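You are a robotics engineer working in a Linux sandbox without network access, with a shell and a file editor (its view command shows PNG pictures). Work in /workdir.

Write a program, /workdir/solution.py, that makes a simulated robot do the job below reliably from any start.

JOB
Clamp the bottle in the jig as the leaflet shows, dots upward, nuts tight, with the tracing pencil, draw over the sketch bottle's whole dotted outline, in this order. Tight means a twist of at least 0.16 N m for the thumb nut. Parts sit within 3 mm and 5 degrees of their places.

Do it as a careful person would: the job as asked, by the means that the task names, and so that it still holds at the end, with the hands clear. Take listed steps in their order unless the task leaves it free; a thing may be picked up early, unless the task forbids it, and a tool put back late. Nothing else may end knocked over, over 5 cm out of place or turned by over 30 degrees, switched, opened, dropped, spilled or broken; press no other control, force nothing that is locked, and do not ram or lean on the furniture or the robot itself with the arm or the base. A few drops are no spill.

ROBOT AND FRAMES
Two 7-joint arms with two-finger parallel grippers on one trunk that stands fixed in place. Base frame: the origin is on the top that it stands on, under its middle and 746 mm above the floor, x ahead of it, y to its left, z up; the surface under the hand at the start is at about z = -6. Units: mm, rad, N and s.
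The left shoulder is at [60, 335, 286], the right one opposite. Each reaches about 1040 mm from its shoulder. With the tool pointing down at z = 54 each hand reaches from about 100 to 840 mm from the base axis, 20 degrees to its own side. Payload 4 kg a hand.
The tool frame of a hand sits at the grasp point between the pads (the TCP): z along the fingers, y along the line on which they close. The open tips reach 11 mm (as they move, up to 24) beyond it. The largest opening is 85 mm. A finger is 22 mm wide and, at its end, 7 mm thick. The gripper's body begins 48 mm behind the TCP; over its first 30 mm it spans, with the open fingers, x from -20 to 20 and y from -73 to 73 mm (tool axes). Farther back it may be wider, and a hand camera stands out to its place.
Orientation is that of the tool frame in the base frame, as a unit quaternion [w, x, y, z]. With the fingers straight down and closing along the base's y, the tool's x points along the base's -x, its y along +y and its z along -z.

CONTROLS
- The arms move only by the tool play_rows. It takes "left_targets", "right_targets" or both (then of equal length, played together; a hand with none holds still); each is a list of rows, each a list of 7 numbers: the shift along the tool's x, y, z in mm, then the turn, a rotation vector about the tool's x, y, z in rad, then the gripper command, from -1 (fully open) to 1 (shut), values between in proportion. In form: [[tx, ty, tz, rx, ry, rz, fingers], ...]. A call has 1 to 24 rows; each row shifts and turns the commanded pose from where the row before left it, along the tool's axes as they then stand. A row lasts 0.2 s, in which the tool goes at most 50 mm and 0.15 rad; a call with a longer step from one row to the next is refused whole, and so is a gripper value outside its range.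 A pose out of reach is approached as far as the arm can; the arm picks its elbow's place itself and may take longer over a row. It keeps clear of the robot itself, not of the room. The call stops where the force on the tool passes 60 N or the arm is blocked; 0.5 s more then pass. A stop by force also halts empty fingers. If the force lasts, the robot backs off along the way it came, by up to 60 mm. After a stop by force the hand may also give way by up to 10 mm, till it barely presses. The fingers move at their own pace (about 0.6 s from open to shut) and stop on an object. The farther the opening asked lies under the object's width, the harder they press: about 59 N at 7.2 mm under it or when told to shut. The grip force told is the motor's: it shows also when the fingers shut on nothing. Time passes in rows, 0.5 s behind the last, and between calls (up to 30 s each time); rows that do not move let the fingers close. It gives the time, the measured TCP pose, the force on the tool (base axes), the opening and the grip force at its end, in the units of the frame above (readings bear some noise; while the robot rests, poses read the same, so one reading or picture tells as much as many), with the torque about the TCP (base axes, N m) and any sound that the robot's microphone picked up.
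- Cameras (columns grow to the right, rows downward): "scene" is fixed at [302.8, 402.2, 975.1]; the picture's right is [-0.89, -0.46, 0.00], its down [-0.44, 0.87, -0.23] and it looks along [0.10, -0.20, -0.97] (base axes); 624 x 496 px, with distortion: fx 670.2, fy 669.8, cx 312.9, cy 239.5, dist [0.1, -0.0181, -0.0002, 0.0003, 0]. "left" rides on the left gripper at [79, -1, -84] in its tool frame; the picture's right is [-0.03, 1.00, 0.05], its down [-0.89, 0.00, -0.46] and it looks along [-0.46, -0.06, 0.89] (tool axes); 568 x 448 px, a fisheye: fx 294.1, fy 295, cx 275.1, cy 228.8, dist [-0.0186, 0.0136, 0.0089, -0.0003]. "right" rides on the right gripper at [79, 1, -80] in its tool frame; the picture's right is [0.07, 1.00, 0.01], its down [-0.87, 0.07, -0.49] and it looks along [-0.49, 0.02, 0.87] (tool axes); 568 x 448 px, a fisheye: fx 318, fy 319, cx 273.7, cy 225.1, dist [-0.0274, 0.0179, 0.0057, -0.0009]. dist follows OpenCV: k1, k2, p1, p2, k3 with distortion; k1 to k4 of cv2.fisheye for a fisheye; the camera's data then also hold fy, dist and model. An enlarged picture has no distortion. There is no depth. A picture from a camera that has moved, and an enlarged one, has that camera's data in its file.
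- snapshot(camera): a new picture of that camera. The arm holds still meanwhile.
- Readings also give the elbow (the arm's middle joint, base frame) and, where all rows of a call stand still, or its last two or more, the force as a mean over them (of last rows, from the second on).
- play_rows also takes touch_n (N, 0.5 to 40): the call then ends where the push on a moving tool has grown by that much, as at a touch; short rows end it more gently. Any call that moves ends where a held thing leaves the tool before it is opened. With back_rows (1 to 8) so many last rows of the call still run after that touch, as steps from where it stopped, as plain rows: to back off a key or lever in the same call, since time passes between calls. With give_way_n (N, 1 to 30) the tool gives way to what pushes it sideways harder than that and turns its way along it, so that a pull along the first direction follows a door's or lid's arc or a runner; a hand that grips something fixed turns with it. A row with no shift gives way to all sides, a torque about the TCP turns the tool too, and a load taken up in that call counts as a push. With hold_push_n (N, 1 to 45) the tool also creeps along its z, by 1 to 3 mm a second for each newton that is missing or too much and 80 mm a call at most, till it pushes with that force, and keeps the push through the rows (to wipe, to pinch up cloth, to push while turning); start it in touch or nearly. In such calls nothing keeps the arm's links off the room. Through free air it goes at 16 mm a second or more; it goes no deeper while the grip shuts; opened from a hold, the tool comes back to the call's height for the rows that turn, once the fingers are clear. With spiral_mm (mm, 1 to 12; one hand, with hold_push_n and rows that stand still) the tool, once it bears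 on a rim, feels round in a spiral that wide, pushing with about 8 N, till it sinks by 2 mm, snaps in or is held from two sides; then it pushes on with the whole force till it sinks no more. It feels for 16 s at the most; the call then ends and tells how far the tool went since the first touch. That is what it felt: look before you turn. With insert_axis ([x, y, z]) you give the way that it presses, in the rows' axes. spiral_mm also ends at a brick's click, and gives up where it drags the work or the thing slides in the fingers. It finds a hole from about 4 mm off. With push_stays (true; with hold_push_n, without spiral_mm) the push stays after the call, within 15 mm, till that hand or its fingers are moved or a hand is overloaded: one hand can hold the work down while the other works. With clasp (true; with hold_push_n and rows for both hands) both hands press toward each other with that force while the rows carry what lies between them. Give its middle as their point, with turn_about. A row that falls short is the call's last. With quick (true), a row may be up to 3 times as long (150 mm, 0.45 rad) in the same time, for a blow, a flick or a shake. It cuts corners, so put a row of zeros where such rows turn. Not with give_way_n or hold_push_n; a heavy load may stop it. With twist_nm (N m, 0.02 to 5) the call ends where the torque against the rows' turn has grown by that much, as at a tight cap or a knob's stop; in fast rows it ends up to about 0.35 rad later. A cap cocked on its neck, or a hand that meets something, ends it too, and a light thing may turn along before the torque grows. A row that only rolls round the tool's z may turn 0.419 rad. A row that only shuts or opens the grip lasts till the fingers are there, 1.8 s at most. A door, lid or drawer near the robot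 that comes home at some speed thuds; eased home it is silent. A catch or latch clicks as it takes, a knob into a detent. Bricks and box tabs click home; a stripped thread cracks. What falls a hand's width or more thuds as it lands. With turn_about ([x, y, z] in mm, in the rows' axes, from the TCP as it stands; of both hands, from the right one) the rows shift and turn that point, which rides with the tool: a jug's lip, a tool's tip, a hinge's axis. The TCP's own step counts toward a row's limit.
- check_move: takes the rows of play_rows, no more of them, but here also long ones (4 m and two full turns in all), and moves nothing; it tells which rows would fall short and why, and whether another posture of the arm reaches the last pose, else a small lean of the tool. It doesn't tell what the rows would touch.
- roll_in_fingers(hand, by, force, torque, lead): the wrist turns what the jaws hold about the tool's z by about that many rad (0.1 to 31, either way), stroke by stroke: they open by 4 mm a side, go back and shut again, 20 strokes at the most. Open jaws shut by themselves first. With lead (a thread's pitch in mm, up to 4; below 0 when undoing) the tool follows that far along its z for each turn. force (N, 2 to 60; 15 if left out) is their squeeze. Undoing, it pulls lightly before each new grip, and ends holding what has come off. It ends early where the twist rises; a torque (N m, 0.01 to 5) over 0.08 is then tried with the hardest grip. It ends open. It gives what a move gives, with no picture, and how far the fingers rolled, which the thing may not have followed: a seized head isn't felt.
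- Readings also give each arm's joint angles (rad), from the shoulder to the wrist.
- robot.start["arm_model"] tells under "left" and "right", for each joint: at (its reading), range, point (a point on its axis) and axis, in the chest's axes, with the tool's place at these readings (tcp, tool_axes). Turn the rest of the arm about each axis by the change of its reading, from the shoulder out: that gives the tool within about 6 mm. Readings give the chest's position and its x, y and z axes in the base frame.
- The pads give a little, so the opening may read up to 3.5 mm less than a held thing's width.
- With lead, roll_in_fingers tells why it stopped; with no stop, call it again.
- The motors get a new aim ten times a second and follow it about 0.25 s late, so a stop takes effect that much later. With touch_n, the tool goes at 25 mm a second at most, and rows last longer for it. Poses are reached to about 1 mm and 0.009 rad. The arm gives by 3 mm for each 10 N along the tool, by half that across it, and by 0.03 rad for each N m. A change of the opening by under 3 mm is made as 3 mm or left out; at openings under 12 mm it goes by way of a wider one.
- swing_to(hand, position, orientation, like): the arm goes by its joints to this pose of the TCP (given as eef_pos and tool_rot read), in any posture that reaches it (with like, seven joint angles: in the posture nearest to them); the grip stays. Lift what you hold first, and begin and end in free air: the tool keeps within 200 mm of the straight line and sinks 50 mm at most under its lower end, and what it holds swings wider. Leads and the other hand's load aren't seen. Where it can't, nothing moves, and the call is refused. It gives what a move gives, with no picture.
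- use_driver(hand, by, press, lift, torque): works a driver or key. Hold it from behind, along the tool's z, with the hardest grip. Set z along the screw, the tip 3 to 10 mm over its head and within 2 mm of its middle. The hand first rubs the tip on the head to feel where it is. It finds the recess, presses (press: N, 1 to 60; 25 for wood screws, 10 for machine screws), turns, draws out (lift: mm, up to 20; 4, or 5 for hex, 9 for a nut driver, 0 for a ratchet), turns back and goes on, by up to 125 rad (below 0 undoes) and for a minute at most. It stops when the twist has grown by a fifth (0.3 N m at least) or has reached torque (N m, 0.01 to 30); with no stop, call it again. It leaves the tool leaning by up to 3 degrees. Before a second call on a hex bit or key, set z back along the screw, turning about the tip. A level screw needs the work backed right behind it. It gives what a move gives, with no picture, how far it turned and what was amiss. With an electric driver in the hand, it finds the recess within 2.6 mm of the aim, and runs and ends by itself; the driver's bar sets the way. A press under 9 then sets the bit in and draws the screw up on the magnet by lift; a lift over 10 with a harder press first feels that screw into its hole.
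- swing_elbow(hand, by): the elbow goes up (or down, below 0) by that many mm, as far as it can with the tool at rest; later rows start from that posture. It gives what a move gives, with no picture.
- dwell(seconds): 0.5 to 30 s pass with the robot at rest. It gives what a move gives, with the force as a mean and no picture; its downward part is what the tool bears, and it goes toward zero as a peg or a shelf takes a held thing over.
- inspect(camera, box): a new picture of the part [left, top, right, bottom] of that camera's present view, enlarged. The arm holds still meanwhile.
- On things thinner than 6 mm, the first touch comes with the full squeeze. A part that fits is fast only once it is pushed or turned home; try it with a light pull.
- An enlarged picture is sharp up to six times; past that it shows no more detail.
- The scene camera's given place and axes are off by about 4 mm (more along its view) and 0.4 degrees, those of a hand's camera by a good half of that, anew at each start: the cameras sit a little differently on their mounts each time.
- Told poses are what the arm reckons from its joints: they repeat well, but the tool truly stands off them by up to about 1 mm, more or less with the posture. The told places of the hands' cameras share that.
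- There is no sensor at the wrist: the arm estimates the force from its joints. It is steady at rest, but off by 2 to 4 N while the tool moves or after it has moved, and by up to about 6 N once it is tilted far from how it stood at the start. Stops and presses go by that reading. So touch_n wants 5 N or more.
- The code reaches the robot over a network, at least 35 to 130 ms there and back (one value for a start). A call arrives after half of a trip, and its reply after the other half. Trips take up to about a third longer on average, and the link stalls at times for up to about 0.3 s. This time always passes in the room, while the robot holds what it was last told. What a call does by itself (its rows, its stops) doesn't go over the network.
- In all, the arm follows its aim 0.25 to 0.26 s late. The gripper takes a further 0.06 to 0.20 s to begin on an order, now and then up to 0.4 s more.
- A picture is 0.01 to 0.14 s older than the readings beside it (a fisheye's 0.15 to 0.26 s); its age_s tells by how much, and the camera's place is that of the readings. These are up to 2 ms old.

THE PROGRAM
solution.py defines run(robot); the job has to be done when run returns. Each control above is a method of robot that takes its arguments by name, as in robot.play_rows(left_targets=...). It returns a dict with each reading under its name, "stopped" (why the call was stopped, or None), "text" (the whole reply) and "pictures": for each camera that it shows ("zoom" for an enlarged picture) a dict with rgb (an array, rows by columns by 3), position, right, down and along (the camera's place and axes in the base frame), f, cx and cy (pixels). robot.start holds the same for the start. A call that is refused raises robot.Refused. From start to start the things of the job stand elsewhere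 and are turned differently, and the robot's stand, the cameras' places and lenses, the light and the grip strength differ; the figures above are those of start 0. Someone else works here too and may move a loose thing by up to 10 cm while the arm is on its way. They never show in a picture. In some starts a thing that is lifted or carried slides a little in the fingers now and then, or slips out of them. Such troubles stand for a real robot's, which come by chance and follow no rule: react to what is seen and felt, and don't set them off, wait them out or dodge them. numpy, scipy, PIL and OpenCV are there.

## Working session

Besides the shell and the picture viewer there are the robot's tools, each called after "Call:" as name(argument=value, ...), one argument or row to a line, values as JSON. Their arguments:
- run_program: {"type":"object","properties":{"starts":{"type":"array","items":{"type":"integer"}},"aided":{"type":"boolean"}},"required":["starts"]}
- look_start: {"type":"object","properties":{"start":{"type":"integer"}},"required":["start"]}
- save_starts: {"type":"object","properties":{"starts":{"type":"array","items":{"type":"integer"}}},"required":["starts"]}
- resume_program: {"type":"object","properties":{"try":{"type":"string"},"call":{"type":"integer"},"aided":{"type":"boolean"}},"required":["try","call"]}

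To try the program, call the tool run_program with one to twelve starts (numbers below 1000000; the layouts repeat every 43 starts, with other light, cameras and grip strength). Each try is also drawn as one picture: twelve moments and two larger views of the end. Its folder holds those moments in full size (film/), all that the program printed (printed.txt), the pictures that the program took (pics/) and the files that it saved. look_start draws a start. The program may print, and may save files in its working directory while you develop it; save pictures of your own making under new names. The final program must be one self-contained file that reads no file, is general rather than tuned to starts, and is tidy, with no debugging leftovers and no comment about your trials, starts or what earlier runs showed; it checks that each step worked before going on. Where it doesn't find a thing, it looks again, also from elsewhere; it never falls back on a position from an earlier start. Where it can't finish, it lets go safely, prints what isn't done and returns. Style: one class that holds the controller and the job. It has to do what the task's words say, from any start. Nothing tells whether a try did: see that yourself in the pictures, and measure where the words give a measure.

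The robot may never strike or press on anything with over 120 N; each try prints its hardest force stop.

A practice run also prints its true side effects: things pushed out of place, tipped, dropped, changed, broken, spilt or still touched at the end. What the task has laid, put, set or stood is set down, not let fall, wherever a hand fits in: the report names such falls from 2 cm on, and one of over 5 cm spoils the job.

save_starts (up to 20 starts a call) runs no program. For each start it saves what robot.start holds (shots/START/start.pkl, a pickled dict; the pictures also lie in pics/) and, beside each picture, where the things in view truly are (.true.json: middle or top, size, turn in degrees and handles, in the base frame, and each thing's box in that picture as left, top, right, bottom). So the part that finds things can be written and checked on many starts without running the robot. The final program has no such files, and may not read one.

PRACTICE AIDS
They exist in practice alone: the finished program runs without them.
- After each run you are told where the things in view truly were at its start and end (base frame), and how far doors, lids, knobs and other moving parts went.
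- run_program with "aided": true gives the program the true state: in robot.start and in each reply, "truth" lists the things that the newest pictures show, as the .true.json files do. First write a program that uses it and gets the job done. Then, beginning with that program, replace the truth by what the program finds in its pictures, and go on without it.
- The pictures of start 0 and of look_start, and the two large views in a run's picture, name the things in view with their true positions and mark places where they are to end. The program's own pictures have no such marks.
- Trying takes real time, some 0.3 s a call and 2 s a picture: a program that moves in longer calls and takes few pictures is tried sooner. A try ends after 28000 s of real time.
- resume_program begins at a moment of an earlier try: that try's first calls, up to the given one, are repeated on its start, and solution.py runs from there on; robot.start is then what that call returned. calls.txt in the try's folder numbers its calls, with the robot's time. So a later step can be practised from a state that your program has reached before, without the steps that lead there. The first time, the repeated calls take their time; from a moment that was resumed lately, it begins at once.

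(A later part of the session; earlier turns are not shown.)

```bash
cd /workdir && wc -l src/* dev/*.py && cat dev/build.sh && cat src/a_geometry.py
```

```text
   138 src/a_geometry.py
   227 src/b_shapes.py
   124 src/c_fit.py
    98 src/d1_dots.py
   182 src/e_arm.py
   122 src/f_robot.py
   246 src/g_plan.py
    89 src/h_look.py
   262 src/i_job.py
   231 src/j_draw.py
    71 dev/base0.py
     7 dev/ed.py
    42 dev/exp_head.py
    70 dev/kin.py
    34 dev/lay.py
    12 dev/mont.py
    26 dev/offplan.py
    24 dev/parfit.py
    16 dev/rel.py
    17 dev/roll.py
    27 dev/show.py
    27 dev/spy.py
    18 dev/t.py
     8 dev/t_hold.py
     9 dev/timing.py
    15 dev/top.py
    12 dev/track.py
    44 dev/vz.py
    24 dev/x_draw.py
    10 dev/x_fine.py
    14 dev/x_job.py
    18 dev/x_lock.py
    31 dev/x_lock2.py
    29 dev/x_multi.py
    19 dev/x_nut.py
    11 dev/x_room.py
    18 dev/x_settle.py
    31 dev/x_survey.py
  2403 total
#!/bin/sh
# build.sh [experiment.py]: library + experiment, or the plain program
cd /workdir
if [ -n "$1" ]; then cat $(ls src/*.py | grep -v z_run) dev/exp_head.py "$1" > solution.py; else cat src/*.py > solution.py; fi
python3 -m py_compile solution.py && rm -rf __pycache__
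"""Builds the sketching jig, clamps the bottle in it and traces the bottle's dotted outline.

Lengths are in mm and angles in rad. A pose is a 4 x 4 matrix in the base frame.
"""
import itertools
from contextlib import contextmanager
from functools import lru_cache

import cv2
import numpy as np
from scipy import ndimage
from scipy.optimize import least_squares
from scipy.sparse.csgraph import connected_components
from scipy.spatial import ConvexHull, cKDTree
from scipy.spatial.distance import cdist
from scipy.spatial.transform import Rotation

HANDS = ("left", "right")
X, Y, Z = np.eye(3)


def other(hand):
    return HANDS[hand == "left"]


# ---------------------------------------------------------------- poses and cameras

def shift(x=0.0, y=0.0, z=0.0):
    pose = np.eye(4)
    pose[:3, 3] = x, y, z
    return pose


def turn(vector):
    pose = np.eye(4)
    pose[:3, :3] = Rotation.from_rotvec(vector).as_matrix()
    return pose


def flat_pose(x, y, z, yaw):
    return shift(x, y, z) @ turn(yaw * Z)


def pointing_down(x, y, z, yaw):
    """A tool pose with the fingers down and the camera's side toward yaw."""
    return flat_pose(x, y, z, yaw) @ turn(np.pi * X)


def wrapped(angle):
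    return (angle + np.pi) % (2 * np.pi) - np.pi


def inverse(pose):
    return np.linalg.inv(pose)


def carried(pose, points):
    return np.asarray(points, float) @ pose[:3, :3].T + pose[:3, 3]


def yaw_of(pose):
    return np.arctan2(pose[1, 0], pose[0, 0])


def level(pose):
    """The frame at a pose's place that has its yaw and no tilt."""
    return flat_pose(*pose[:3, 3], yaw_of(pose))


def rotation_vector(pose):
    return Rotation.from_matrix(pose[:3, :3]).as_rotvec()


def gap(a, b):
    """Distance and angle between two poses."""
    return norm(a[:3, 3] - b[:3, 3]), norm(rotation_vector(inverse(a) @ b))


def norm(v):
    return np.linalg.norm(v, axis=-1)


def unit(v):
    return v / (norm(v)[..., None] + 1e-12)


def nudged(pose, frame, twist):
    """The pose after a shift and a turn given in the axes, and about the origin, of frame."""
    return frame @ shift(*twist[:3]) @ turn(twist[3:]) @ inverse(frame) @ pose


def told_camera_pose(picture):
    pose = shift(*picture["position"])
    axes = np.column_stack([picture["right"], picture["down"], picture["along"]])
    pose[:3, :3] = Rotation.from_matrix(axes).as_matrix()
    return pose


def project(view, points):
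    """Pixels of base-frame points in a view (a picture that carries its camera's pose)."""
    p = (points - view["pose"][:3, 3]) @ view["pose"][:3, :3]
    k = view.get("dist")
    if view.get("model") == "fisheye":
        r = norm(p[..., :2]) + 1e-9
        t = np.minimum(np.arctan2(r, p[..., 2]), 1.6)
        t2 = t * t
        xy = p[..., :2] * (t * (1 + t2 * (k[0] + t2 * (k[1] + t2 * (k[2] + t2 * k[3])))) / r)[..., None]
    else:
        xy = np.clip(p[..., :2] / np.maximum(p[..., 2:], 1e-3), -20, 20)
        if k is not None:
            r2 = np.minimum((xy * xy).sum(-1, keepdims=True), 1.5)
            xy = xy * (1 + r2 * (k[0] + r2 * (k[1] + r2 * k[4])))
    return xy * [view["f"], view.get("fy", view["f"])] + [view["cx"], view["cy"]]


def in_picture(view, pixels, margin=2):
    height, width = view["rgb"].shape[:2]
    return ((pixels > margin) & (pixels < [width - 1 - margin, height - 1 - margin])).all(-1)


def sight_lines(view, pixels):
    """Unit rays through pixels of an undistorted view."""
    xy = (np.asarray(pixels, float) - [view["cx"], view["cy"]]) / view["f"]
    return unit(np.concatenate([xy, np.ones_like(xy[..., :1])], -1)) @ view["pose"][:3, :3].T


def sample(image, pixels):
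    pixels = pixels.astype(np.float32)
    return cv2.remap(image, pixels[..., 0], pixels[..., 1], cv2.INTER_LINEAR, borderMode=cv2.BORDER_REPLICATE)


def tones(view, blur):
    """The smoothed logarithm of a view's colours, in which contrast doesn't depend on the light."""
    blur = round(float(2 ** (round(2 * np.log2(max(blur, 0.7))) / 2)), 2)
    store = view.setdefault("tones", {})
    if blur not in store:
        store[blur] = np.log(cv2.GaussianBlur(view["rgb"].astype(np.float32), (0, 0), blur) + 30)
    return store[blur]
```

```bash
cd /workdir && cat src/b_shapes.py src/c_fit.py
```

```text
# ---------------------------------------------------------------- shapes of the kit and of the hand
# A shape has sampled edges, round surfaces whose silhouette depends on the eye, and convex solids.
# Its frame lies under its middle, with x along its length.

JIG, BELLY_CHOCK, NECK_CHOCK, BAR = "jig base", "belly chock", "neck chock", "clamp bar"
BOTTLE, REST, PENCIL, PENCIL_BLOCK = "sketch bottle", "bottle rest", "tracing pencil", "pencil block"
NUTS, LEAFLET = ("first thumb nut", "second thumb nut"), "leaflet"
NUT_SIDES = dict(zip(NUTS, (1, -1)))
HOLDERS = {BOTTLE: REST, PENCIL: PENCIL_BLOCK}

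HOLE_OFFSET = 37.0
PLATE_END, PLATE_SIDE, PLATE_TOP, PEG_TOP, STUD_TOP = 115.0, 60.0, 20.0, 42.2, 100.2
PEG_X, STUD_X, STOP_X = 44.0, -65.0, 83.5
NUT_HEIGHT, BLOCK_HEIGHT, PENCIL_IN_BLOCK, BOTTLE_IN_REST = 14.0, 46.0, 12.0, 38.5
BOTTLE_IN_JIG, BAR_IN_JIG, NUT_IN_JIG, THREAD_TOP = 60.5, 60.5, 84.3, 90.5
LEAD, TIGHT = 1.0, 0.16
TUCKED, HANDY = (170.0, 450.0), (380.0, 0.0)
# The bottle's frame lies on its axis, with x toward its bottom and z toward the dots.
BOTTLE_NECK = [(-82.7, 0), (-82.7, 14.1), (-80.7, 14.8), (-76, 14.4), (-50, 14.9)]
BOTTLE_BODY = [(-50, 14.9), (-47, 17.7), (-42.5, 19.1), (-5, 23.9), (10, 26.2), (20, 26.2), (32, 25.9), (58, 25.9),
               (68, 26.2), (74, 25.9), (78.5, 24.5), (81.5, 19), (82, 14), (82, 0)]
# Spots in the jig's frame on which a hand may press, and the farthest points that the pencil's tip goes to.
BOTTLE_SPOTS = [(72, 0, 86.5), (-28, 0, 81.5)]
PLATE_SPOTS = [(x, y, PLATE_TOP) for x in (92, -18, -96) for y in (-45, 45)]
DRAWING_BOUNDS = [(0, 0, 85), (60, 0, 85), (42, -22, 76), (42, 22, 76), (20, 0, 115)]
PAD_LENGTH, PAD_WIDTH, PAD_THICKNESS = 37.5, 22.0, 7.0
HAND_CORNERS = [(x, side * y, z) for x, y, z in ((102, 17, -76), (20, 70, -66), (-20, 70, -66)) for side in (-1, 1)]


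def hull(points):
    return np.unique(ConvexHull(np.asarray(points, float)).equations.round(5), axis=0)


def segment(a, b, spacing=1.5):
    a, b = np.asarray(a, float), np.asarray(b, float)
    count = int(np.clip(norm(b - a) / spacing, 2, 60))
    inset = min(1.5 / norm(b - a), 0.3)
    points = a + np.outer(np.linspace(inset, 1 - inset, count), b - a)
    return np.hstack([points, np.tile(unit(b - a), (count, 1))])


def circle(centre, radius, count):
    angles = np.linspace(0, 2 * np.pi, count, endpoint=False)
    out = np.outer(np.cos(angles), X) + np.outer(np.sin(angles), Y)
    return np.hstack([centre + radius * out, np.cross(Z, out)])


def prism(profile, near, far, pieces=None, spacing=1.5):
    """A polygon in x and z, drawn out along y; pieces are its convex parts."""
    edges = []
    for (x0, z0), (x1, z1) in zip(profile, profile[1:] + profile[:1]):
        edges += [segment((x0, y, z0), (x1, y, z1), spacing) for y in (near, far)]
        edges.append(segment((x0, near, z0), (x0, far, z0), spacing))
    solids = [hull([(x, y, z) for x, z in piece for y in (near, far)]) for piece in pieces or [profile]]
    return dict(edges=edges, solids=solids)


def block(x0, x1, y0, y1, z0, z1, spacing=1.5):
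    return prism([(x0, z0), (x1, z0), (x1, z1), (x0, z1)], y0, y1, spacing=spacing)


def lathe(frame, profile, spacing=1.5):
    """A round body along the z of frame; profile lists heights and radii, from bottom to top."""
    heights, radii = np.transpose(profile)
    at = np.arange(heights[0] + spacing / 2, heights[-1], spacing)
    slope = (np.interp(at + 0.1, heights, radii) - np.interp(at - 0.1, heights, radii)) / 0.2
    creases = []
    for below, (height, radius), above in zip(profile, profile[1:], profile[2:]):
        ring = circle(height * Z, radius, max(12, int(2 * np.pi * radius / spacing)))
        out = np.cross(ring[:, 3:], Z)
        normals = [(height - below[0]) * out - (radius - below[1]) * Z, (above[0] - height) * out - (above[1] - radius) * Z]
        creases.append(np.stack([carried(frame, ring[:, :3]), *[v @ frame[:3, :3].T for v in (ring[:, 3:], *normals)]], 1))
    skin = np.vstack([circle(h * Z, r, 12)[:, :3] for h, r in profile])
    return dict(rounds=[(frame, at, np.interp(at, heights, radii), slope)], creases=creases,
                solids=[hull(carried(frame, skin))], skin=[carried(frame, skin)])


def rims(*circles):
    return dict(edges=[circle(*c) for c in circles])


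def assemble(*pieces, radius=50.0, vague=0.25):
    """One shape of several pieces; vague is how closely, in mm, real edges follow it."""
    def joined(key):
        return [item for piece in pieces for item in piece.get(key, [])]

    edges = np.vstack([np.zeros((0, 6)), *joined("edges")])
    return dict(edges=edges, creases=np.vstack([np.zeros((0, 4, 3)), *joined("creases")]), rounds=joined("rounds"),
                solids=joined("solids"), skin=np.vstack([edges[::3, :3], *joined("skin")]), radius=radius, vague=vague)


def notched_block(width, height, mouth, depth, bore, notch_up):
    """A chock or the clamp bar: a block with a V notch and a hole at each end."""
    floor, level = mouth - depth, height - depth
    half = [(46, 0), (46, height), (mouth, height), (floor, level)]
    profile = half + [(-x, z) for x, z in reversed(half)]
    pieces = [[(-46, 0), (46, 0), (46, level), (-46, level)], half + [(floor, 0)],
              [(-x, z) for x, z in half + [(floor, 0)]]]
    if not notch_up:
        profile, *pieces = [[(x, height - z) for x, z in p] for p in (profile, *pieces)]
    holes = rims(*[((x, 0, height), bore / 2, 30) for x in (-HOLE_OFFSET, HOLE_OFFSET)])
    return dict(assemble(prism(profile, -width / 2, width / 2, pieces), holes), width=width, height=height)


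def pin_pair(x, top, radius):
    """The pegs or the studs, as pieces."""
    profile = [(PLATE_TOP, radius), (top - 2, radius), (top, 0.68 * radius), (top, 0)]
    return [lathe(shift(x, y), profile, (top - PLATE_TOP) / 30) for y in (-HOLE_OFFSET, HOLE_OFFSET)] + [
        rims(*[((x, y, z), r, 20) for y in (-HOLE_OFFSET, HOLE_OFFSET) for z, r in profile[::2]])]


def jig_shape():
    return assemble(block(-PLATE_END, PLATE_END, -PLATE_SIDE, PLATE_SIDE, 4, PLATE_TOP - 0.8, 4),
                    block(STOP_X, 95.5, -20, 20, PLATE_TOP, 55.7),
                    *pin_pair(PEG_X, PEG_TOP, 4), *pin_pair(STUD_X, STUD_TOP, 3), radius=130.0)


def tip_reach(opening):
    """How far the finger tips reach beyond the TCP."""
    return np.sqrt(57.15 ** 2 - (opening / 2 - 5.2) ** 2) - 32.7


@lru_cache(maxsize=None)
def hand_solids(opening):
    """Convex parts of the hand in the tool frame: pads, fingers, links and palm, then what lies behind the lens."""
    tip, pad = tip_reach(opening), opening / 2

    def part(x0, x1, section):
        return hull([(x, y, z) for x in (x0, x1) for y, z in section])

    def pair(half, section):
        return [part(-half, half, [(side * y, z) for y, z in section]) for side in (-1, 1)]

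    def box(y0, y1, z0, z1):
        return list(itertools.product((y0, y1), (z0, z1)))

    return (pair(PAD_WIDTH / 2, box(pad, pad + PAD_THICKNESS, tip - PAD_LENGTH, tip))
            + pair(8, box(pad + PAD_THICKNESS, pad + 14.5, tip - 42, tip - 6))
            + pair(20, [(pad + 1, tip - 40), (pad + 8, tip - 37.5), (pad + 30, tip - 45), (pad + 34, tip - 53),
                        (70, tip - 92), (68, tip - 106), (35, -100), (6, -82)])
            + [part(-20, 20, [(-22, -48), (22, -48), (-43, -80), (43, -80)]),
               part(-38, 38, box(-43, 43, -160, -78)), part(-62, 0, box(-21, 21, -128, -86)),
               part(40, 102, box(-17, 17, -125, -76)), part(0, 82, box(-46, 46, -180, -136)),
               part(-44, 44, box(-44, 44, -350, -160))])


@lru_cache(maxsize=None)
def pressing_poses():
    """Tool poses, with costs, in which the lowest part of the shut fingers' tips lies at the origin."""
    tips = [(sx * PAD_WIDTH / 2, sy * PAD_THICKNESS, tip_reach(0)) for sx in (-1, 1) for sy in (-1, 1)]
    poses = []
    for lean, toward, spin in itertools.product((0, 0.4, 0.75, 1.05), np.arange(12) * np.pi / 6, np.arange(4) * np.pi / 2):
        tool = turn(toward * Z) @ turn(lean * Y) @ pointing_down(0, 0, 0, spin)
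        corners = carried(tool, tips)
        if lean or not spin:
            poses.append((12 * lean ** 2, shift(*-corners[corners[:, 2] < corners[:, 2].min() + 1].mean(0)) @ tool))
    return poses


def pads_shape(front=10.0, tip=9.0, length=35.0, inner=44.8, outer=49.95):
    """The light strips on the open pads that the hand's camera looks at."""
    edges = []
    for y0, y1 in ((inner, outer), (-inner, -outer)):
        edges += [segment((front, y, tip - length), (front, y, tip - 6), 1.0) for y in (y0, y1)]
        edges += [segment((front, y0, z), (front, y1, z), 0.4) for z in (tip - length, tip)]
    return assemble(dict(edges=edges), vague=0.15)


def pencil_shape(low=34.5, high=73.0, end=110.5, sleeve=8.4, body=3.8, cone=16.0):
    """Its frame lies at its tip, with z along it."""
    return assemble(lathe(np.eye(4), [(0, 0), (0, 0.5), (cone, body), (low, body)], 1.0),
                    lathe(np.eye(4), [(low, body), (low, sleeve), (high, sleeve)], 1.0), rims((high * Z, sleeve, 50)),
                    lathe(np.eye(4), [(high, body), (end, body), (113, 0)], 1.0), radius=60.0)


def pencil_block_shape():
    """The hole in the block, and the room that the block takes however it is turned."""
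    room = [circle(z * Z, radius, 40)[:, :3] for z, radius in ((0, 35), (BLOCK_HEIGHT, 35), (BLOCK_HEIGHT, 20))]
    return assemble(rims((BLOCK_HEIGHT * Z, 4.9, 60)), dict(skin=room), radius=35.0)


def rest_shape():
    """The bottle's rest, in the frame of the bottle that lies in it."""
    return assemble(block(-84, 66, -36, 36, -BOTTLE_IN_REST, -33), block(-76, -58, -36, 36, -33, -5),
                    block(36, 60, -36, 36, -33, -12))


def leaflet_shape():
    """The most room that the leaflet and its prop take; the frame lies at the middle of its foot, y pointing back."""
    slices = [segment((x, 0, 0), (x, 145, 290), 5) for x in np.linspace(-232, 232, 20)]
    slices += [segment((x, 145, 290), (x, 215, 0), 5) for x in (-232, 0, 232)]
    return assemble(dict(edges=[*slices, segment((-232, 145, 290), (232, 145, 290), 5)]))


def gripped(shape, width, tips, spins=2, offsets=(0,), rolls=(0,)):
    """A shape with the ways to take it: its width between the pads, and the height of the finger tips on it.

    A grip is a tool pose in the shape's frame with a cost, which is least for a plain one.
    """
    grips = []
    for lean, roll, along, spin in itertools.product((0, 0.15, -0.15, 0.3, -0.3, 0.45, -0.45), rolls, offsets, range(spins)):
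        pose = (turn(roll * X) @ flat_pose(along, 0, tips + 0.4 * PAD_WIDTH * abs(lean), 2 * np.pi * spin / spins)
                @ turn(lean * Y) @ pointing_down(0, 0, tip_reach(width), 0))
        grips.append((40 * np.hypot(lean, roll) + 0.25 * abs(along - offsets[0]), pose))
    return dict(shape, width=width, grips=sorted(grips, key=lambda grip: grip[0]))


def nut_shape():
    return assemble(lathe(np.eye(4), [(4, 11.8), (NUT_HEIGHT, 11.8)]),
                    rims((NUT_HEIGHT * Z, 11.6, 70), (4 * Z, 11.7, 50), (NUT_HEIGHT * Z, 3.8, 40)), radius=12.0)


SHAPES = {
    JIG: jig_shape(),
    BELLY_CHOCK: gripped(notched_block(24, 30, 26.8, 21.7, 8.7, True), 24, 4, offsets=(0, -16, 16)),
    NECK_CHOCK: gripped(notched_block(22, 40, 21.5, 18, 6.8, True), 22, 13, offsets=(0, -16, 16)),
    BAR: gripped(notched_block(22, 24, 21.5, 17, 7.0, False), 22, 15, offsets=(0, -16, 16)),
    BOTTLE: gripped(assemble(*[lathe(turn(np.pi / 2 * Y), part) for part in (BOTTLE_NECK, BOTTLE_BODY)],
                             radius=85.0, vague=0.4), 52, -15, offsets=(12, 0), rolls=(0, -0.2, 0.2, -0.4, 0.4)),
    PENCIL: gripped(pencil_shape(), 17, 47, spins=16),
    **dict.fromkeys(NUTS, gripped(nut_shape(), 24, 3.5, spins=16)),
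    PENCIL_BLOCK: pencil_block_shape(),
    REST: rest_shape(),
    LEAFLET: leaflet_shape(),
}


# ---------------------------------------------------------------- fitting shapes to pictures

def hidden(points, eye, bodies):
    """Which points the bodies, as (solids, pose) pairs, screen from the eye."""
    screened = np.zeros(len(points), bool)
    for solids, pose in bodies:
        back = inverse(pose)
        local, local_eye = carried(back, points), carried(back, eye)
        for faces in solids:
            start = local @ faces[:, :3].T + faces[:, 3] + 0.15
            slope = (local_eye - local) @ faces[:, :3].T + 1e-9
            cut = -start / slope
            screened |= np.where(slope < 0, cut, 0).max(1).clip(0) < np.where(slope > 0, cut, 1).min(1)
    return screened


def outline(shape, eye):
    """Points and tangents of a shape's edges and of its silhouette from an eye in its own frame."""
    creases = shape["creases"]
    creases = creases[((eye - creases[:, :1]) * creases[:, 2:]).sum(-1).prod(1) < 0]
    points, tangents = [shape["edges"][:, :3], creases[:, 0]], [shape["edges"][:, 3:], creases[:, 1]]
    for frame, height, radius, slope in shape["rounds"]:
        e = carried(inverse(frame), eye)
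        cosine = (radius + slope * (e[2] - height)) / (np.hypot(e[0], e[1]) + 1e-9)
        ok = np.abs(cosine) < 0.98
        for side in (-1, 1):
            angle = np.arctan2(e[1], e[0]) + side * np.arccos(cosine[ok])
            out = np.outer(np.cos(angle), X) + np.outer(np.sin(angle), Y)
            points.append(carried(frame, out * radius[ok, None] + np.outer(height[ok], Z)))
            tangents.append(unit(out * slope[ok, None] + Z) @ frame[:3, :3].T)
    return np.vstack(points), np.vstack(tangents)


def edge_profiles(shape, pose, views, frame, reach, others, steps=15):
    """Contrast across the visible edges of a shape, sampled to reach mm on either side of them.

    Gives, for each edge point, the contrasts, the spacing of the samples in mm, and how far the edge
    moves for each part of a twist in frame.
    """
    found = [(np.zeros((0, 2 * steps + 1)), np.zeros(0), np.zeros((0, 6)))]
    for view in views:
        eye = view["pose"][:3, 3]
        points, tangents = outline(shape, carried(inverse(pose), eye))
        points, tangents = carried(pose, points), tangents @ pose[:3, :3].T
        across = np.cross(tangents, unit(points - eye))
        ok = in_picture(view, project(view, points), 5) & (norm(across) > 0.2)
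        ok[ok] = ~hidden(points[ok], eye, [(shape["solids"], pose), *view["screens"], *others])
        if not ok.any():
            continue
        points, tangents, across = points[ok], tangents[ok], unit(across[ok])
        pixels = project(view, points)
        along = unit(project(view, points + 0.1 * tangents) - pixels)
        per_mm = (project(view, points + 0.1 * across) - pixels) * 10
        per_mm -= along * (per_mm * along).sum(1, keepdims=True)
        scale = np.median(norm(per_mm))
        spacing = max(reach / steps, 0.3 / scale)
        blur = max(1.0, 0.8 * spacing * scale)
        line = pixels[:, None] + per_mm[:, None] * (np.arange(-steps, steps + 1) * spacing)[:, None]
        image = tones(view, blur)
        over, beside = blur * unit(per_mm)[:, None], 1.5 * blur * along[:, None]
        ahead = [sample(image, line + over + k * beside) for k in (-1, 0, 1)]
        behind = [sample(image, line - over + k * beside) for k in (-1, 0, 1)]
        contrast = norm(sum(ahead) - sum(behind)) / 3
        askew = norm(ahead[2] + behind[2] - ahead[0] - behind[0]) / 3
        lever = np.cross(points - frame[:3, 3], across)
        found.append(((contrast - askew).clip(0), np.full(len(points), spacing),
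                      np.hstack([across @ frame[:3, :3], lever @ frame[:3, :3]])))
    return [np.concatenate(part) for part in zip(*found)]


def search_pose(shape, pose, views, frame, spans, others=()):
    """The pose with the strongest edges among all twists in frame that stay within spans."""
    spans = np.asarray(spans, float)
    reach = norm(spans[:3]) + 0.5 * norm(spans[3:]) * shape["radius"]
    contrast, spacing, motion = edge_profiles(shape, pose, views, frame, reach, others, steps=24)
    if len(contrast) < 12:
        return pose
    some = slice(None, None, 1 + len(contrast) // 350)
    merit = np.pad(contrast / (contrast + 0.06), ((0, 0), (1, 1)))[some]
    counts = (25, 25, 25, 11, 11, 11) if np.count_nonzero(spans[:3]) < 3 else (17, 17, 17, 5, 5, 5)
    ranges = [np.linspace(-s, s, n) if s else [0.0] for s, n in zip(spans, counts)]
    twists = np.stack(np.meshgrid(*ranges), -1).reshape(-1, 6)
    cells = (twists @ (motion / spacing[:, None])[some].T + 25.5).astype(int).clip(0, 50)
    return nudged(pose, frame, twists[merit[np.arange(len(merit)), cells].sum(1).argmax()])


def nearest_edges(contrast, spacing):
    """For each profile the offset in mm of its best peak near the middle, and that peak's contrast."""
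    steps = contrast.shape[1] // 2
    left, middle, right = contrast[:, :-2], contrast[:, 1:-1], contrast[:, 2:]
    offsets = np.arange(1 - steps, steps)
    merit = np.where((middle >= left) & (middle > right), middle / (middle + 0.08), 0)
    best = np.arange(len(contrast)), (merit * np.exp(-2 * (offsets / steps) ** 2)).argmax(1)
    bend = np.minimum(left[best] + right[best] - 2 * middle[best], -1e-9)
    fraction = (0.5 * (left[best] - right[best]) / bend).clip(-0.5, 0.5)
    return (offsets[best[1]] + fraction) * spacing, np.where(merit[best] > 0, middle[best], 0)


def refine_pose(shape, pose, views, frame, slack, others=(), reaches=(2.0, 1.2, 1.0)):
    """Least-squares fit to the nearest edges; slack is how much each part of a twist in frame may give.

    Gives the pose and its support: the share of the visible edges that the pictures show, taken
    along the frame's x or y, whichever is less.
    """
    stiffness = 1 / np.maximum(slack, 1e-7) ** 2
    total, support = np.zeros(6), 0.0
    for reach in reaches:
        contrast, spacing, motion = edge_profiles(shape, pose, views, frame, reach, others)
        if len(contrast) < 12:
            return pose, 0.0
        offset, strength = nearest_edges(contrast, spacing)
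        noise = np.maximum(3 * spacing, shape["vague"])
        twist = np.zeros(6)
        for width in (3, 2, 1, 1):
            miss = (offset - motion @ twist) / (width * noise)
            weight = strength ** 2 / (strength ** 2 + 0.04 ** 2) / (1 + miss ** 2) ** 2 / (2 * noise) ** 2
            normal = (motion.T * weight) @ motion + np.diag(stiffness)
            twist = np.linalg.solve(normal, motion.T @ (weight * offset) - stiffness * total)
        pose, total = nudged(pose, frame, twist), total + twist
        met = (np.abs(offset - motion @ twist) < 1.7 * noise) & (strength > 0.035)
        support = min(np.average(met, weights=motion[:, axis] ** 2 + 1e-6) for axis in (0, 1))
    return pose, float(support)
```

```bash
cd /workdir && cat src/e_arm.py src/f_robot.py
```

```text
# ---------------------------------------------------------------- the arms' reach and clearance

def arm_description(start, hand):
    """Lengths, limits and senses of an arm, from the model that the robot gives."""
    model = start["arm_model"][hand]
    chest = shift(*start["chest position"])
    chest[:3, :3] = np.transpose(start["chest axes"])
    points = carried(chest, model["point"])
    tool = shift(*start[hand + "_eef_pos"])
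    tool[:3, :3] = Rotation.from_quat(np.roll(start[hand + "_tool_rot"], -1)).as_matrix()
    arm = dict(shoulder=np.append(points[0, :2], points[1, 2]), upper=norm(points[3] - points[1]),
               fore=norm(points[5] - points[3]), hand=norm(tool[:3, 3] - points[5]),
               limits=np.array(model["range"])[:, 1], roll_zero=0.0,
               roll_sense=np.sign(chest[:3, :3] @ model["axis"][6] @ tool[:3, 2]),
               mount=inverse(tool) @ told_camera_pose(start["pictures"][hand]))
    hinge = tool[:3, :3].T @ np.cross(points[5] - points[3], tool[:3, 2])
    arm["roll_zero"] = model["at"][6] + arm["roll_sense"] * np.arctan2(hinge[1], hinge[0])
    return arm


def posture(arm, tool):
    """How the arm stands, elbow up, at a tool pose: its elbow, wrist, last joint and reach to spare in mm."""
    wrist = tool[:3, 3] - arm["hand"] * tool[:3, 2]
    line = wrist - arm["shoulder"]
    upper, fore, span = arm["upper"], arm["fore"], norm(line)
    folded = np.sqrt(upper ** 2 + fore ** 2 + 2 * upper * fore * np.cos(arm["limits"][3]))
    foot = np.clip((upper ** 2 - fore ** 2 + span ** 2) / (2 * span), -upper, upper)
    upward = unit(Z - line * line[2] / span ** 2)
    elbow = arm["shoulder"] + foot * line / span + np.sqrt(upper ** 2 - foot ** 2) * upward
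    forearm = unit(wrist - elbow)
    hinge = tool[:3, :3].T @ np.cross(forearm, tool[:3, 2])
    if hinge @ tool[:3, :3].T @ np.cross(upward, line) < 0:
        hinge = -hinge
    bend = np.arccos(np.clip(forearm @ tool[:3, 2], -1, 1))
    return dict(shoulder=arm["shoulder"], elbow=elbow, wrist=wrist,
                roll=wrapped(arm["roll_zero"] - arm["roll_sense"] * np.arctan2(hinge[1], hinge[0])),
                spare=min(span - folded, upper + fore - span, 300 * (arm["limits"][5] - bend)))


def beads(a, b, radius, spacing=25.0):
    """Spheres (x, y, z, radius) in a row from a to b."""
    centres = np.linspace(a, b, int(norm(np.subtract(b, a)) / spacing) + 2)
    return np.column_stack([centres, np.full(len(centres), radius)])


def trunk_spheres(arms):
    """The robot's own stand: its foot, bracket and mast, and the columns under the shoulders."""
    foot = [beads(p, p + 60 * Z, 15) for p in circle(0 * Z, 42, 16)[:, :3]]
    columns = [beads(arm["shoulder"] * [1, 1, 0], arm["shoulder"], 52) for arm in arms]
    return np.vstack([*foot, *columns, beads((30, 0, 100), (-100, 0, 100), 25),
                      beads((30, 0, 125), (-210, 0, 800), 22)])


HAND_SPHERES = np.vstack([beads((0, -42, -55), (0, 42, -55), 34, 35), beads((0, -10, -8), (0, 10, -8), 21, 35),
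                          beads((45, 0, -155), (72, 0, -102), 46, 35)])


def arm_spheres(arm, tool, elbow):
    """Spheres that hold an arm and its hand."""
    joints = np.array([arm["shoulder"], elbow, *carried(tool, [(0, 0, -arm["hand"]), (0, 0, -90)])])
    links = joints[:-1] + np.arange(0, 1, 0.1)[:, None, None] * np.diff(joints, axis=0)
    return np.block([[links.reshape(-1, 3), np.tile([[60], [56], [54]], (10, 1))],
                     [carried(tool, HAND_SPHERES[:, :3]), HAND_SPHERES[:, 3:]]])


def swept(arm, tools):
    """Spheres that hold the arm at all of the tool poses."""
    return np.vstack([arm_spheres(arm, tool, posture(arm, tool)["elbow"]) for tool in tools])


def spheres_gap(some, others):
    return (cdist(some[:, :3], others[:, :3]) - some[:, 3:] - others[:, 3]).min()


def solid_clearance(solids, pose, spheres):
    """The least distance in mm between convex solids and spheres."""
    if not len(spheres):
        return np.inf
    faces = np.vstack(solids)
    outside = carried(inverse(pose), spheres[:, :3]) @ faces[:, :3].T + faces[:, 3]
    firsts = np.cumsum([0] + [len(solid) for solid in solids[:-1]])
    return (np.maximum.reduceat(outside, firsts, axis=1).min(1) - spheres[:, 3]).min()


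def clearance(arm, tool, opening, spheres):
    """The least distance in mm from the hand and the forearm to the spheres, up to 80."""
    stand = posture(arm, tool)
    centres, radii = spheres[:, :3], spheres[:, 3]

    def from_link(a, b):
        share = ((centres - a) @ (b - a) / norm(b - a) ** 2).clip(0, 1)
        return norm(centres - a - np.outer(share, b - a)) - radii

    near = spheres[from_link(stand["wrist"], tool[:3, 3]) < 180]
    links = [from_link(stand["elbow"], end).min() for end in (stand["wrist"], 0.6 * arm["shoulder"] + 0.4 * stand["elbow"])]
    return min(80.0, min(links) - 48, solid_clearance(hand_solids(round(opening)), tool, near))


def spin_and_lean(tool):
    """A tool's turn split into its yaw and the rotation vector that leans it from straight down."""
    axis = np.cross(-Z, tool[:3, 2])
    lean = unit(axis) * np.arctan2(norm(axis), -tool[2, 2])
    return yaw_of(turn(-lean) @ tool), lean


def sweep(arm, start, goal, roll):
    """Poses, a row apart, that swing the wrist round the shoulder and keep the last joint (now at roll) in range."""
    def coordinates(tool):
        x, y, z = posture(arm, tool)["wrist"] - arm["shoulder"]
        spin, lean = spin_and_lean(tool)
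        return np.array([np.arctan2(y, x), np.hypot(x, y), z, spin, *lean])

    def pose_at(c):
        wrist = arm["shoulder"] + [c[1] * np.cos(c[0]), c[1] * np.sin(c[0]), c[2]]
        return shift(*wrist) @ turn(c[4:]) @ pointing_down(0, 0, -arm["hand"], c[3])

    first = coordinates(start)
    change = coordinates(goal) - first
    needed = change[0] - arm["roll_sense"] * (posture(arm, goal)["roll"] - roll)
    change[3] = needed + wrapped(change[3] - needed)
    coarse = [pose_at(first + change * t) for t in np.linspace(0, 1, 9)]
    count = int(8 * (np.array([gap(a, b) for a, b in zip(coarse, coarse[1:])]) / [42, 0.135]).max()) + 1
    return [pose_at(first + change * t) for t in np.arange(1, count + 1) / count]


def within_reach(arm, tool, spare=15.0):
    """The tool pose, drawn in toward the shoulder if it lies too far out."""
    line = posture(arm, tool)["wrist"] - arm["shoulder"]
    radius = np.sqrt(max((arm["upper"] + arm["fore"] - spare) ** 2 - line[2] ** 2, 0))
    return shift(*unit(line[:2]) * min(0, radius - norm(line[:2]))) @ tool


def at_radius(arm, tool, radius):
    """The tool pose with its wrist at that distance from the shoulder's axis."""
    line = (posture(arm, tool)["wrist"] - arm["shoulder"])[:2]
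    return shift(*unit(line) * (radius - norm(line))) @ tool


def at_height(pose, z):
    return shift(z=z - pose[2, 3]) @ pose


def drawn_back(tool):
    return shift(z=20) @ tool @ shift(z=-70)


def straight(start, goal, step, turn_step=0.14):
    """Poses, one row apart, on the straight way from start to goal."""
    distance, angle = gap(start, goal)
    count = int(max(distance / step, angle / turn_step)) + 1
    change = inverse(start) @ goal
    return [start @ shift(*(change[:3, 3] * t)) @ turn(rotation_vector(change) * t) for t in np.arange(1, count + 1) / count]


def ways(arm, start, goal, roll, low):
    """Ways up to a height of low or more, round the shoulder and down to a goal: the plain ones, then roundabout ones."""
    def raised(pose, height):
        return within_reach(arm, at_height(pose, max(height, pose[2, 3])))

    def upright(pose):
        return shift(*posture(arm, pose)["wrist"]) @ pointing_down(0, 0, -arm["hand"], spin_and_lean(pose)[0])

    def through(stops):
        rolls = [roll] + [posture(arm, pose)["roll"] for pose in stops[1:]]
        across = [pose for a, b, at in zip(stops, stops[1:], rolls) for pose in sweep(arm, a, b, at)]
        return straight(start, stops[0], 45) + across + straight(stops[-1], goal, 40)

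    for height in (low, low + 70, low + 165):
        yield through([raised(start, height), raised(goal, height)])
    for radius, height in ((480, low), (330, low + 70), (260, low + 165), TUCKED):
        first, last = raised(start, low + 70), raised(goal, low + 70)
        yield through([first, *[at_radius(arm, raised(upright(pose), height), radius) for pose in (first, last)], last])
    chance = np.random.default_rng(0)
    while True:
        first, last = [raised(pose, low + chance.uniform(-100, 200)) for pose in (start, goal)]
        detours = []
        for pose in (first, last):
            pose = nudged(raised(pose, low + chance.uniform(0, 200)), shift(*arm["shoulder"]), [0] * 5 + [chance.normal(0, 0.3)])
            detours.append(within_reach(arm, at_radius(arm, pose @ turn(chance.normal(0, 0.6) * Z), chance.uniform(230, 600))))
        yield through([first, *[pose for pose in detours if chance.random() < 0.6], last])


class Trouble(Exception):
    """A step didn't work."""


class SketchingJob:
    """The controller of both arms, and the job that it does with them."""

    def __init__(self, robot):
        self.robot = robot
        self.reading = robot.start
        self.arms = {hand: arm_description(robot.start, hand) for hand in HANDS}
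        self.mounts = {hand: self.arms[hand]["mount"] for hand in HANDS}
        self.grips = dict.fromkeys(HANDS, -1.0)
        self.aims = {hand: self.tool(hand) for hand in HANDS}
        self.trunk = trunk_spheres(self.arms.values())
        self.table = -6.0
        self.poses = {}
        self.held = {}
        self.fitted = []
        self.lost = {}
        self.busy = self.taken = None

    # ------------------------------------------------------------ readings and moves

    def tool(self, hand):
        pose = shift(*self.reading[hand + "_eef_pos"])
        pose[:3, :3] = Rotation.from_quat(np.roll(self.reading[hand + "_tool_rot"], -1)).as_matrix()
        return pose

    def opening(self, hand):
        return self.reading[hand + "_opening"]

    def force(self, hand):
        return np.array(self.reading[hand + "_wrist_force"])

    def rest(self, seconds=0.5):
        self.reading = self.robot.dwell(seconds=seconds)

    def rows(self, hand, poses):
        """Rows that lead from the hand's aim through the poses, in the tenths of a mm that the robot takes, and their end."""
        rows, end = [], self.aims[hand]
        for pose in poses:
            step = inverse(end) @ pose
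            rows.append([*step[:3, 3].round(1).tolist(), *rotation_vector(step).round(4).tolist(), self.grips[hand]])
            end = end @ shift(*rows[-1][:3]) @ turn(rows[-1][3:6])
        return rows, end

    def play(self, hand, rows, **options):
        self.reading = self.robot.play_rows(**{hand + "_targets": rows}, **options)
        return self.reading["stopped"]

    def follow(self, hand, poses, pressing=False, **options):
        """Plays poses that lie one row apart; gives the reason for a stop, or None.

        Rows count from the arm's last aim, which isn't told. It is reckoned here, and drawn toward the measured
        pose unless the tool is pressing on something.
        """
        for first in range(0, len(poses), 24):
            rows, end = self.rows(hand, poses[first:first + 24])
            stopped = self.play(hand, rows, **options)
            distance, angle = gap(self.tool(hand), end)
            if stopped or distance > 12 or angle > 0.08:
                self.aims[hand] = self.tool(hand)
                return stopped or "the arm fell short"
            self.aims[hand] = shift(*(0 if pressing else 0.35) * (self.tool(hand) - end)[:3, 3]) @ end
        return None

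    def move(self, hand, goal, step=30.0, turn_step=0.14, **options):
        return self.follow(hand, straight(self.aims[hand], goal, step, turn_step), **options)

    def joints(self, hand):
        return self.reading[hand + "_joint angles"]

    def set_fingers(self, hand, opening):
        self.grips[hand] = float(np.clip(1 - 2 * opening / 85, -1, 1))
        self.play(hand, [[0.0] * 6 + [self.grips[hand]]])

    # ------------------------------------------------------------ pictures

    def view(self, camera, picture):
        """A picture with its camera's pose and the parts of the hand that screen it."""
        view = dict(picture, camera=camera, pose=told_camera_pose(picture), screens=[])
        if camera in HANDS:
            view["tool"] = view["pose"] @ inverse(self.arms[camera]["mount"])
            view["pose"] = view["tool"] @ self.mounts[camera]
            view["screens"] = [(hand_solids(round(self.opening(camera)))[:7], view["tool"])]
        return view

    def lens(self, camera):
        """The camera's whole field as it stands now, without a new picture."""
        view = self.view(camera, self.robot.start["pictures"][camera])
        if camera in HANDS:
            view["pose"] = self.tool(camera) @ self.mounts[camera]
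        return view

    def enlarge_box(self, camera, box):
        return self.view(camera, self.robot.inspect(camera=camera, box=[int(b) for b in box])["pictures"]["zoom"])

    def enlarge(self, camera, points, margin=8.0):
        """An enlarged view of the points with margin mm around them, or None if they are out of sight."""
        lens, points = self.lens(camera), np.atleast_2d(points)
        pixels = project(lens, points)
        pad = max(margin * lens["f"] / norm(points - lens["pose"][:3, 3]).mean(), 10)
        low = np.maximum(pixels.min(0) - pad, 0)
        high = np.minimum(pixels.max(0) + pad, lens["rgb"].shape[1::-1])
        return self.enlarge_box(camera, [*low, *high]) if (high - low).min() >= 16 else None

    def calibrate(self, hand):
        """Finds how the hand's camera really sits, from where it sees the open pads; tells whether it could."""
        pads = pads_shape()
        halves = [pads["skin"][side * pads["skin"][:, 1] > 0] for side in (-1, 1)]
        views = [dict(self.enlarge(hand, carried(self.tool(hand), half), 11), screens=[]) for half in halves]
        tool = views[0]["tool"]
        frame = tool @ shift(10, 0, -8) @ turn(-0.6 * Y)
        seen = search_pose(pads, tool, views, frame, [7, 7, 12, 0, 0, 0])
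        seen = search_pose(pads, seen, views, frame, [2, 2, 3, 0, 0, 0])
        seen, support = refine_pose(pads, seen, views, frame, [5, 5, 5, 0.005, 0.001, 0.005], reaches=(1.2, 0.8, 0.6))
        if support > 0.45:
            self.mounts[hand] = inverse(seen) @ tool @ self.mounts[hand]
        return support > 0.45
```

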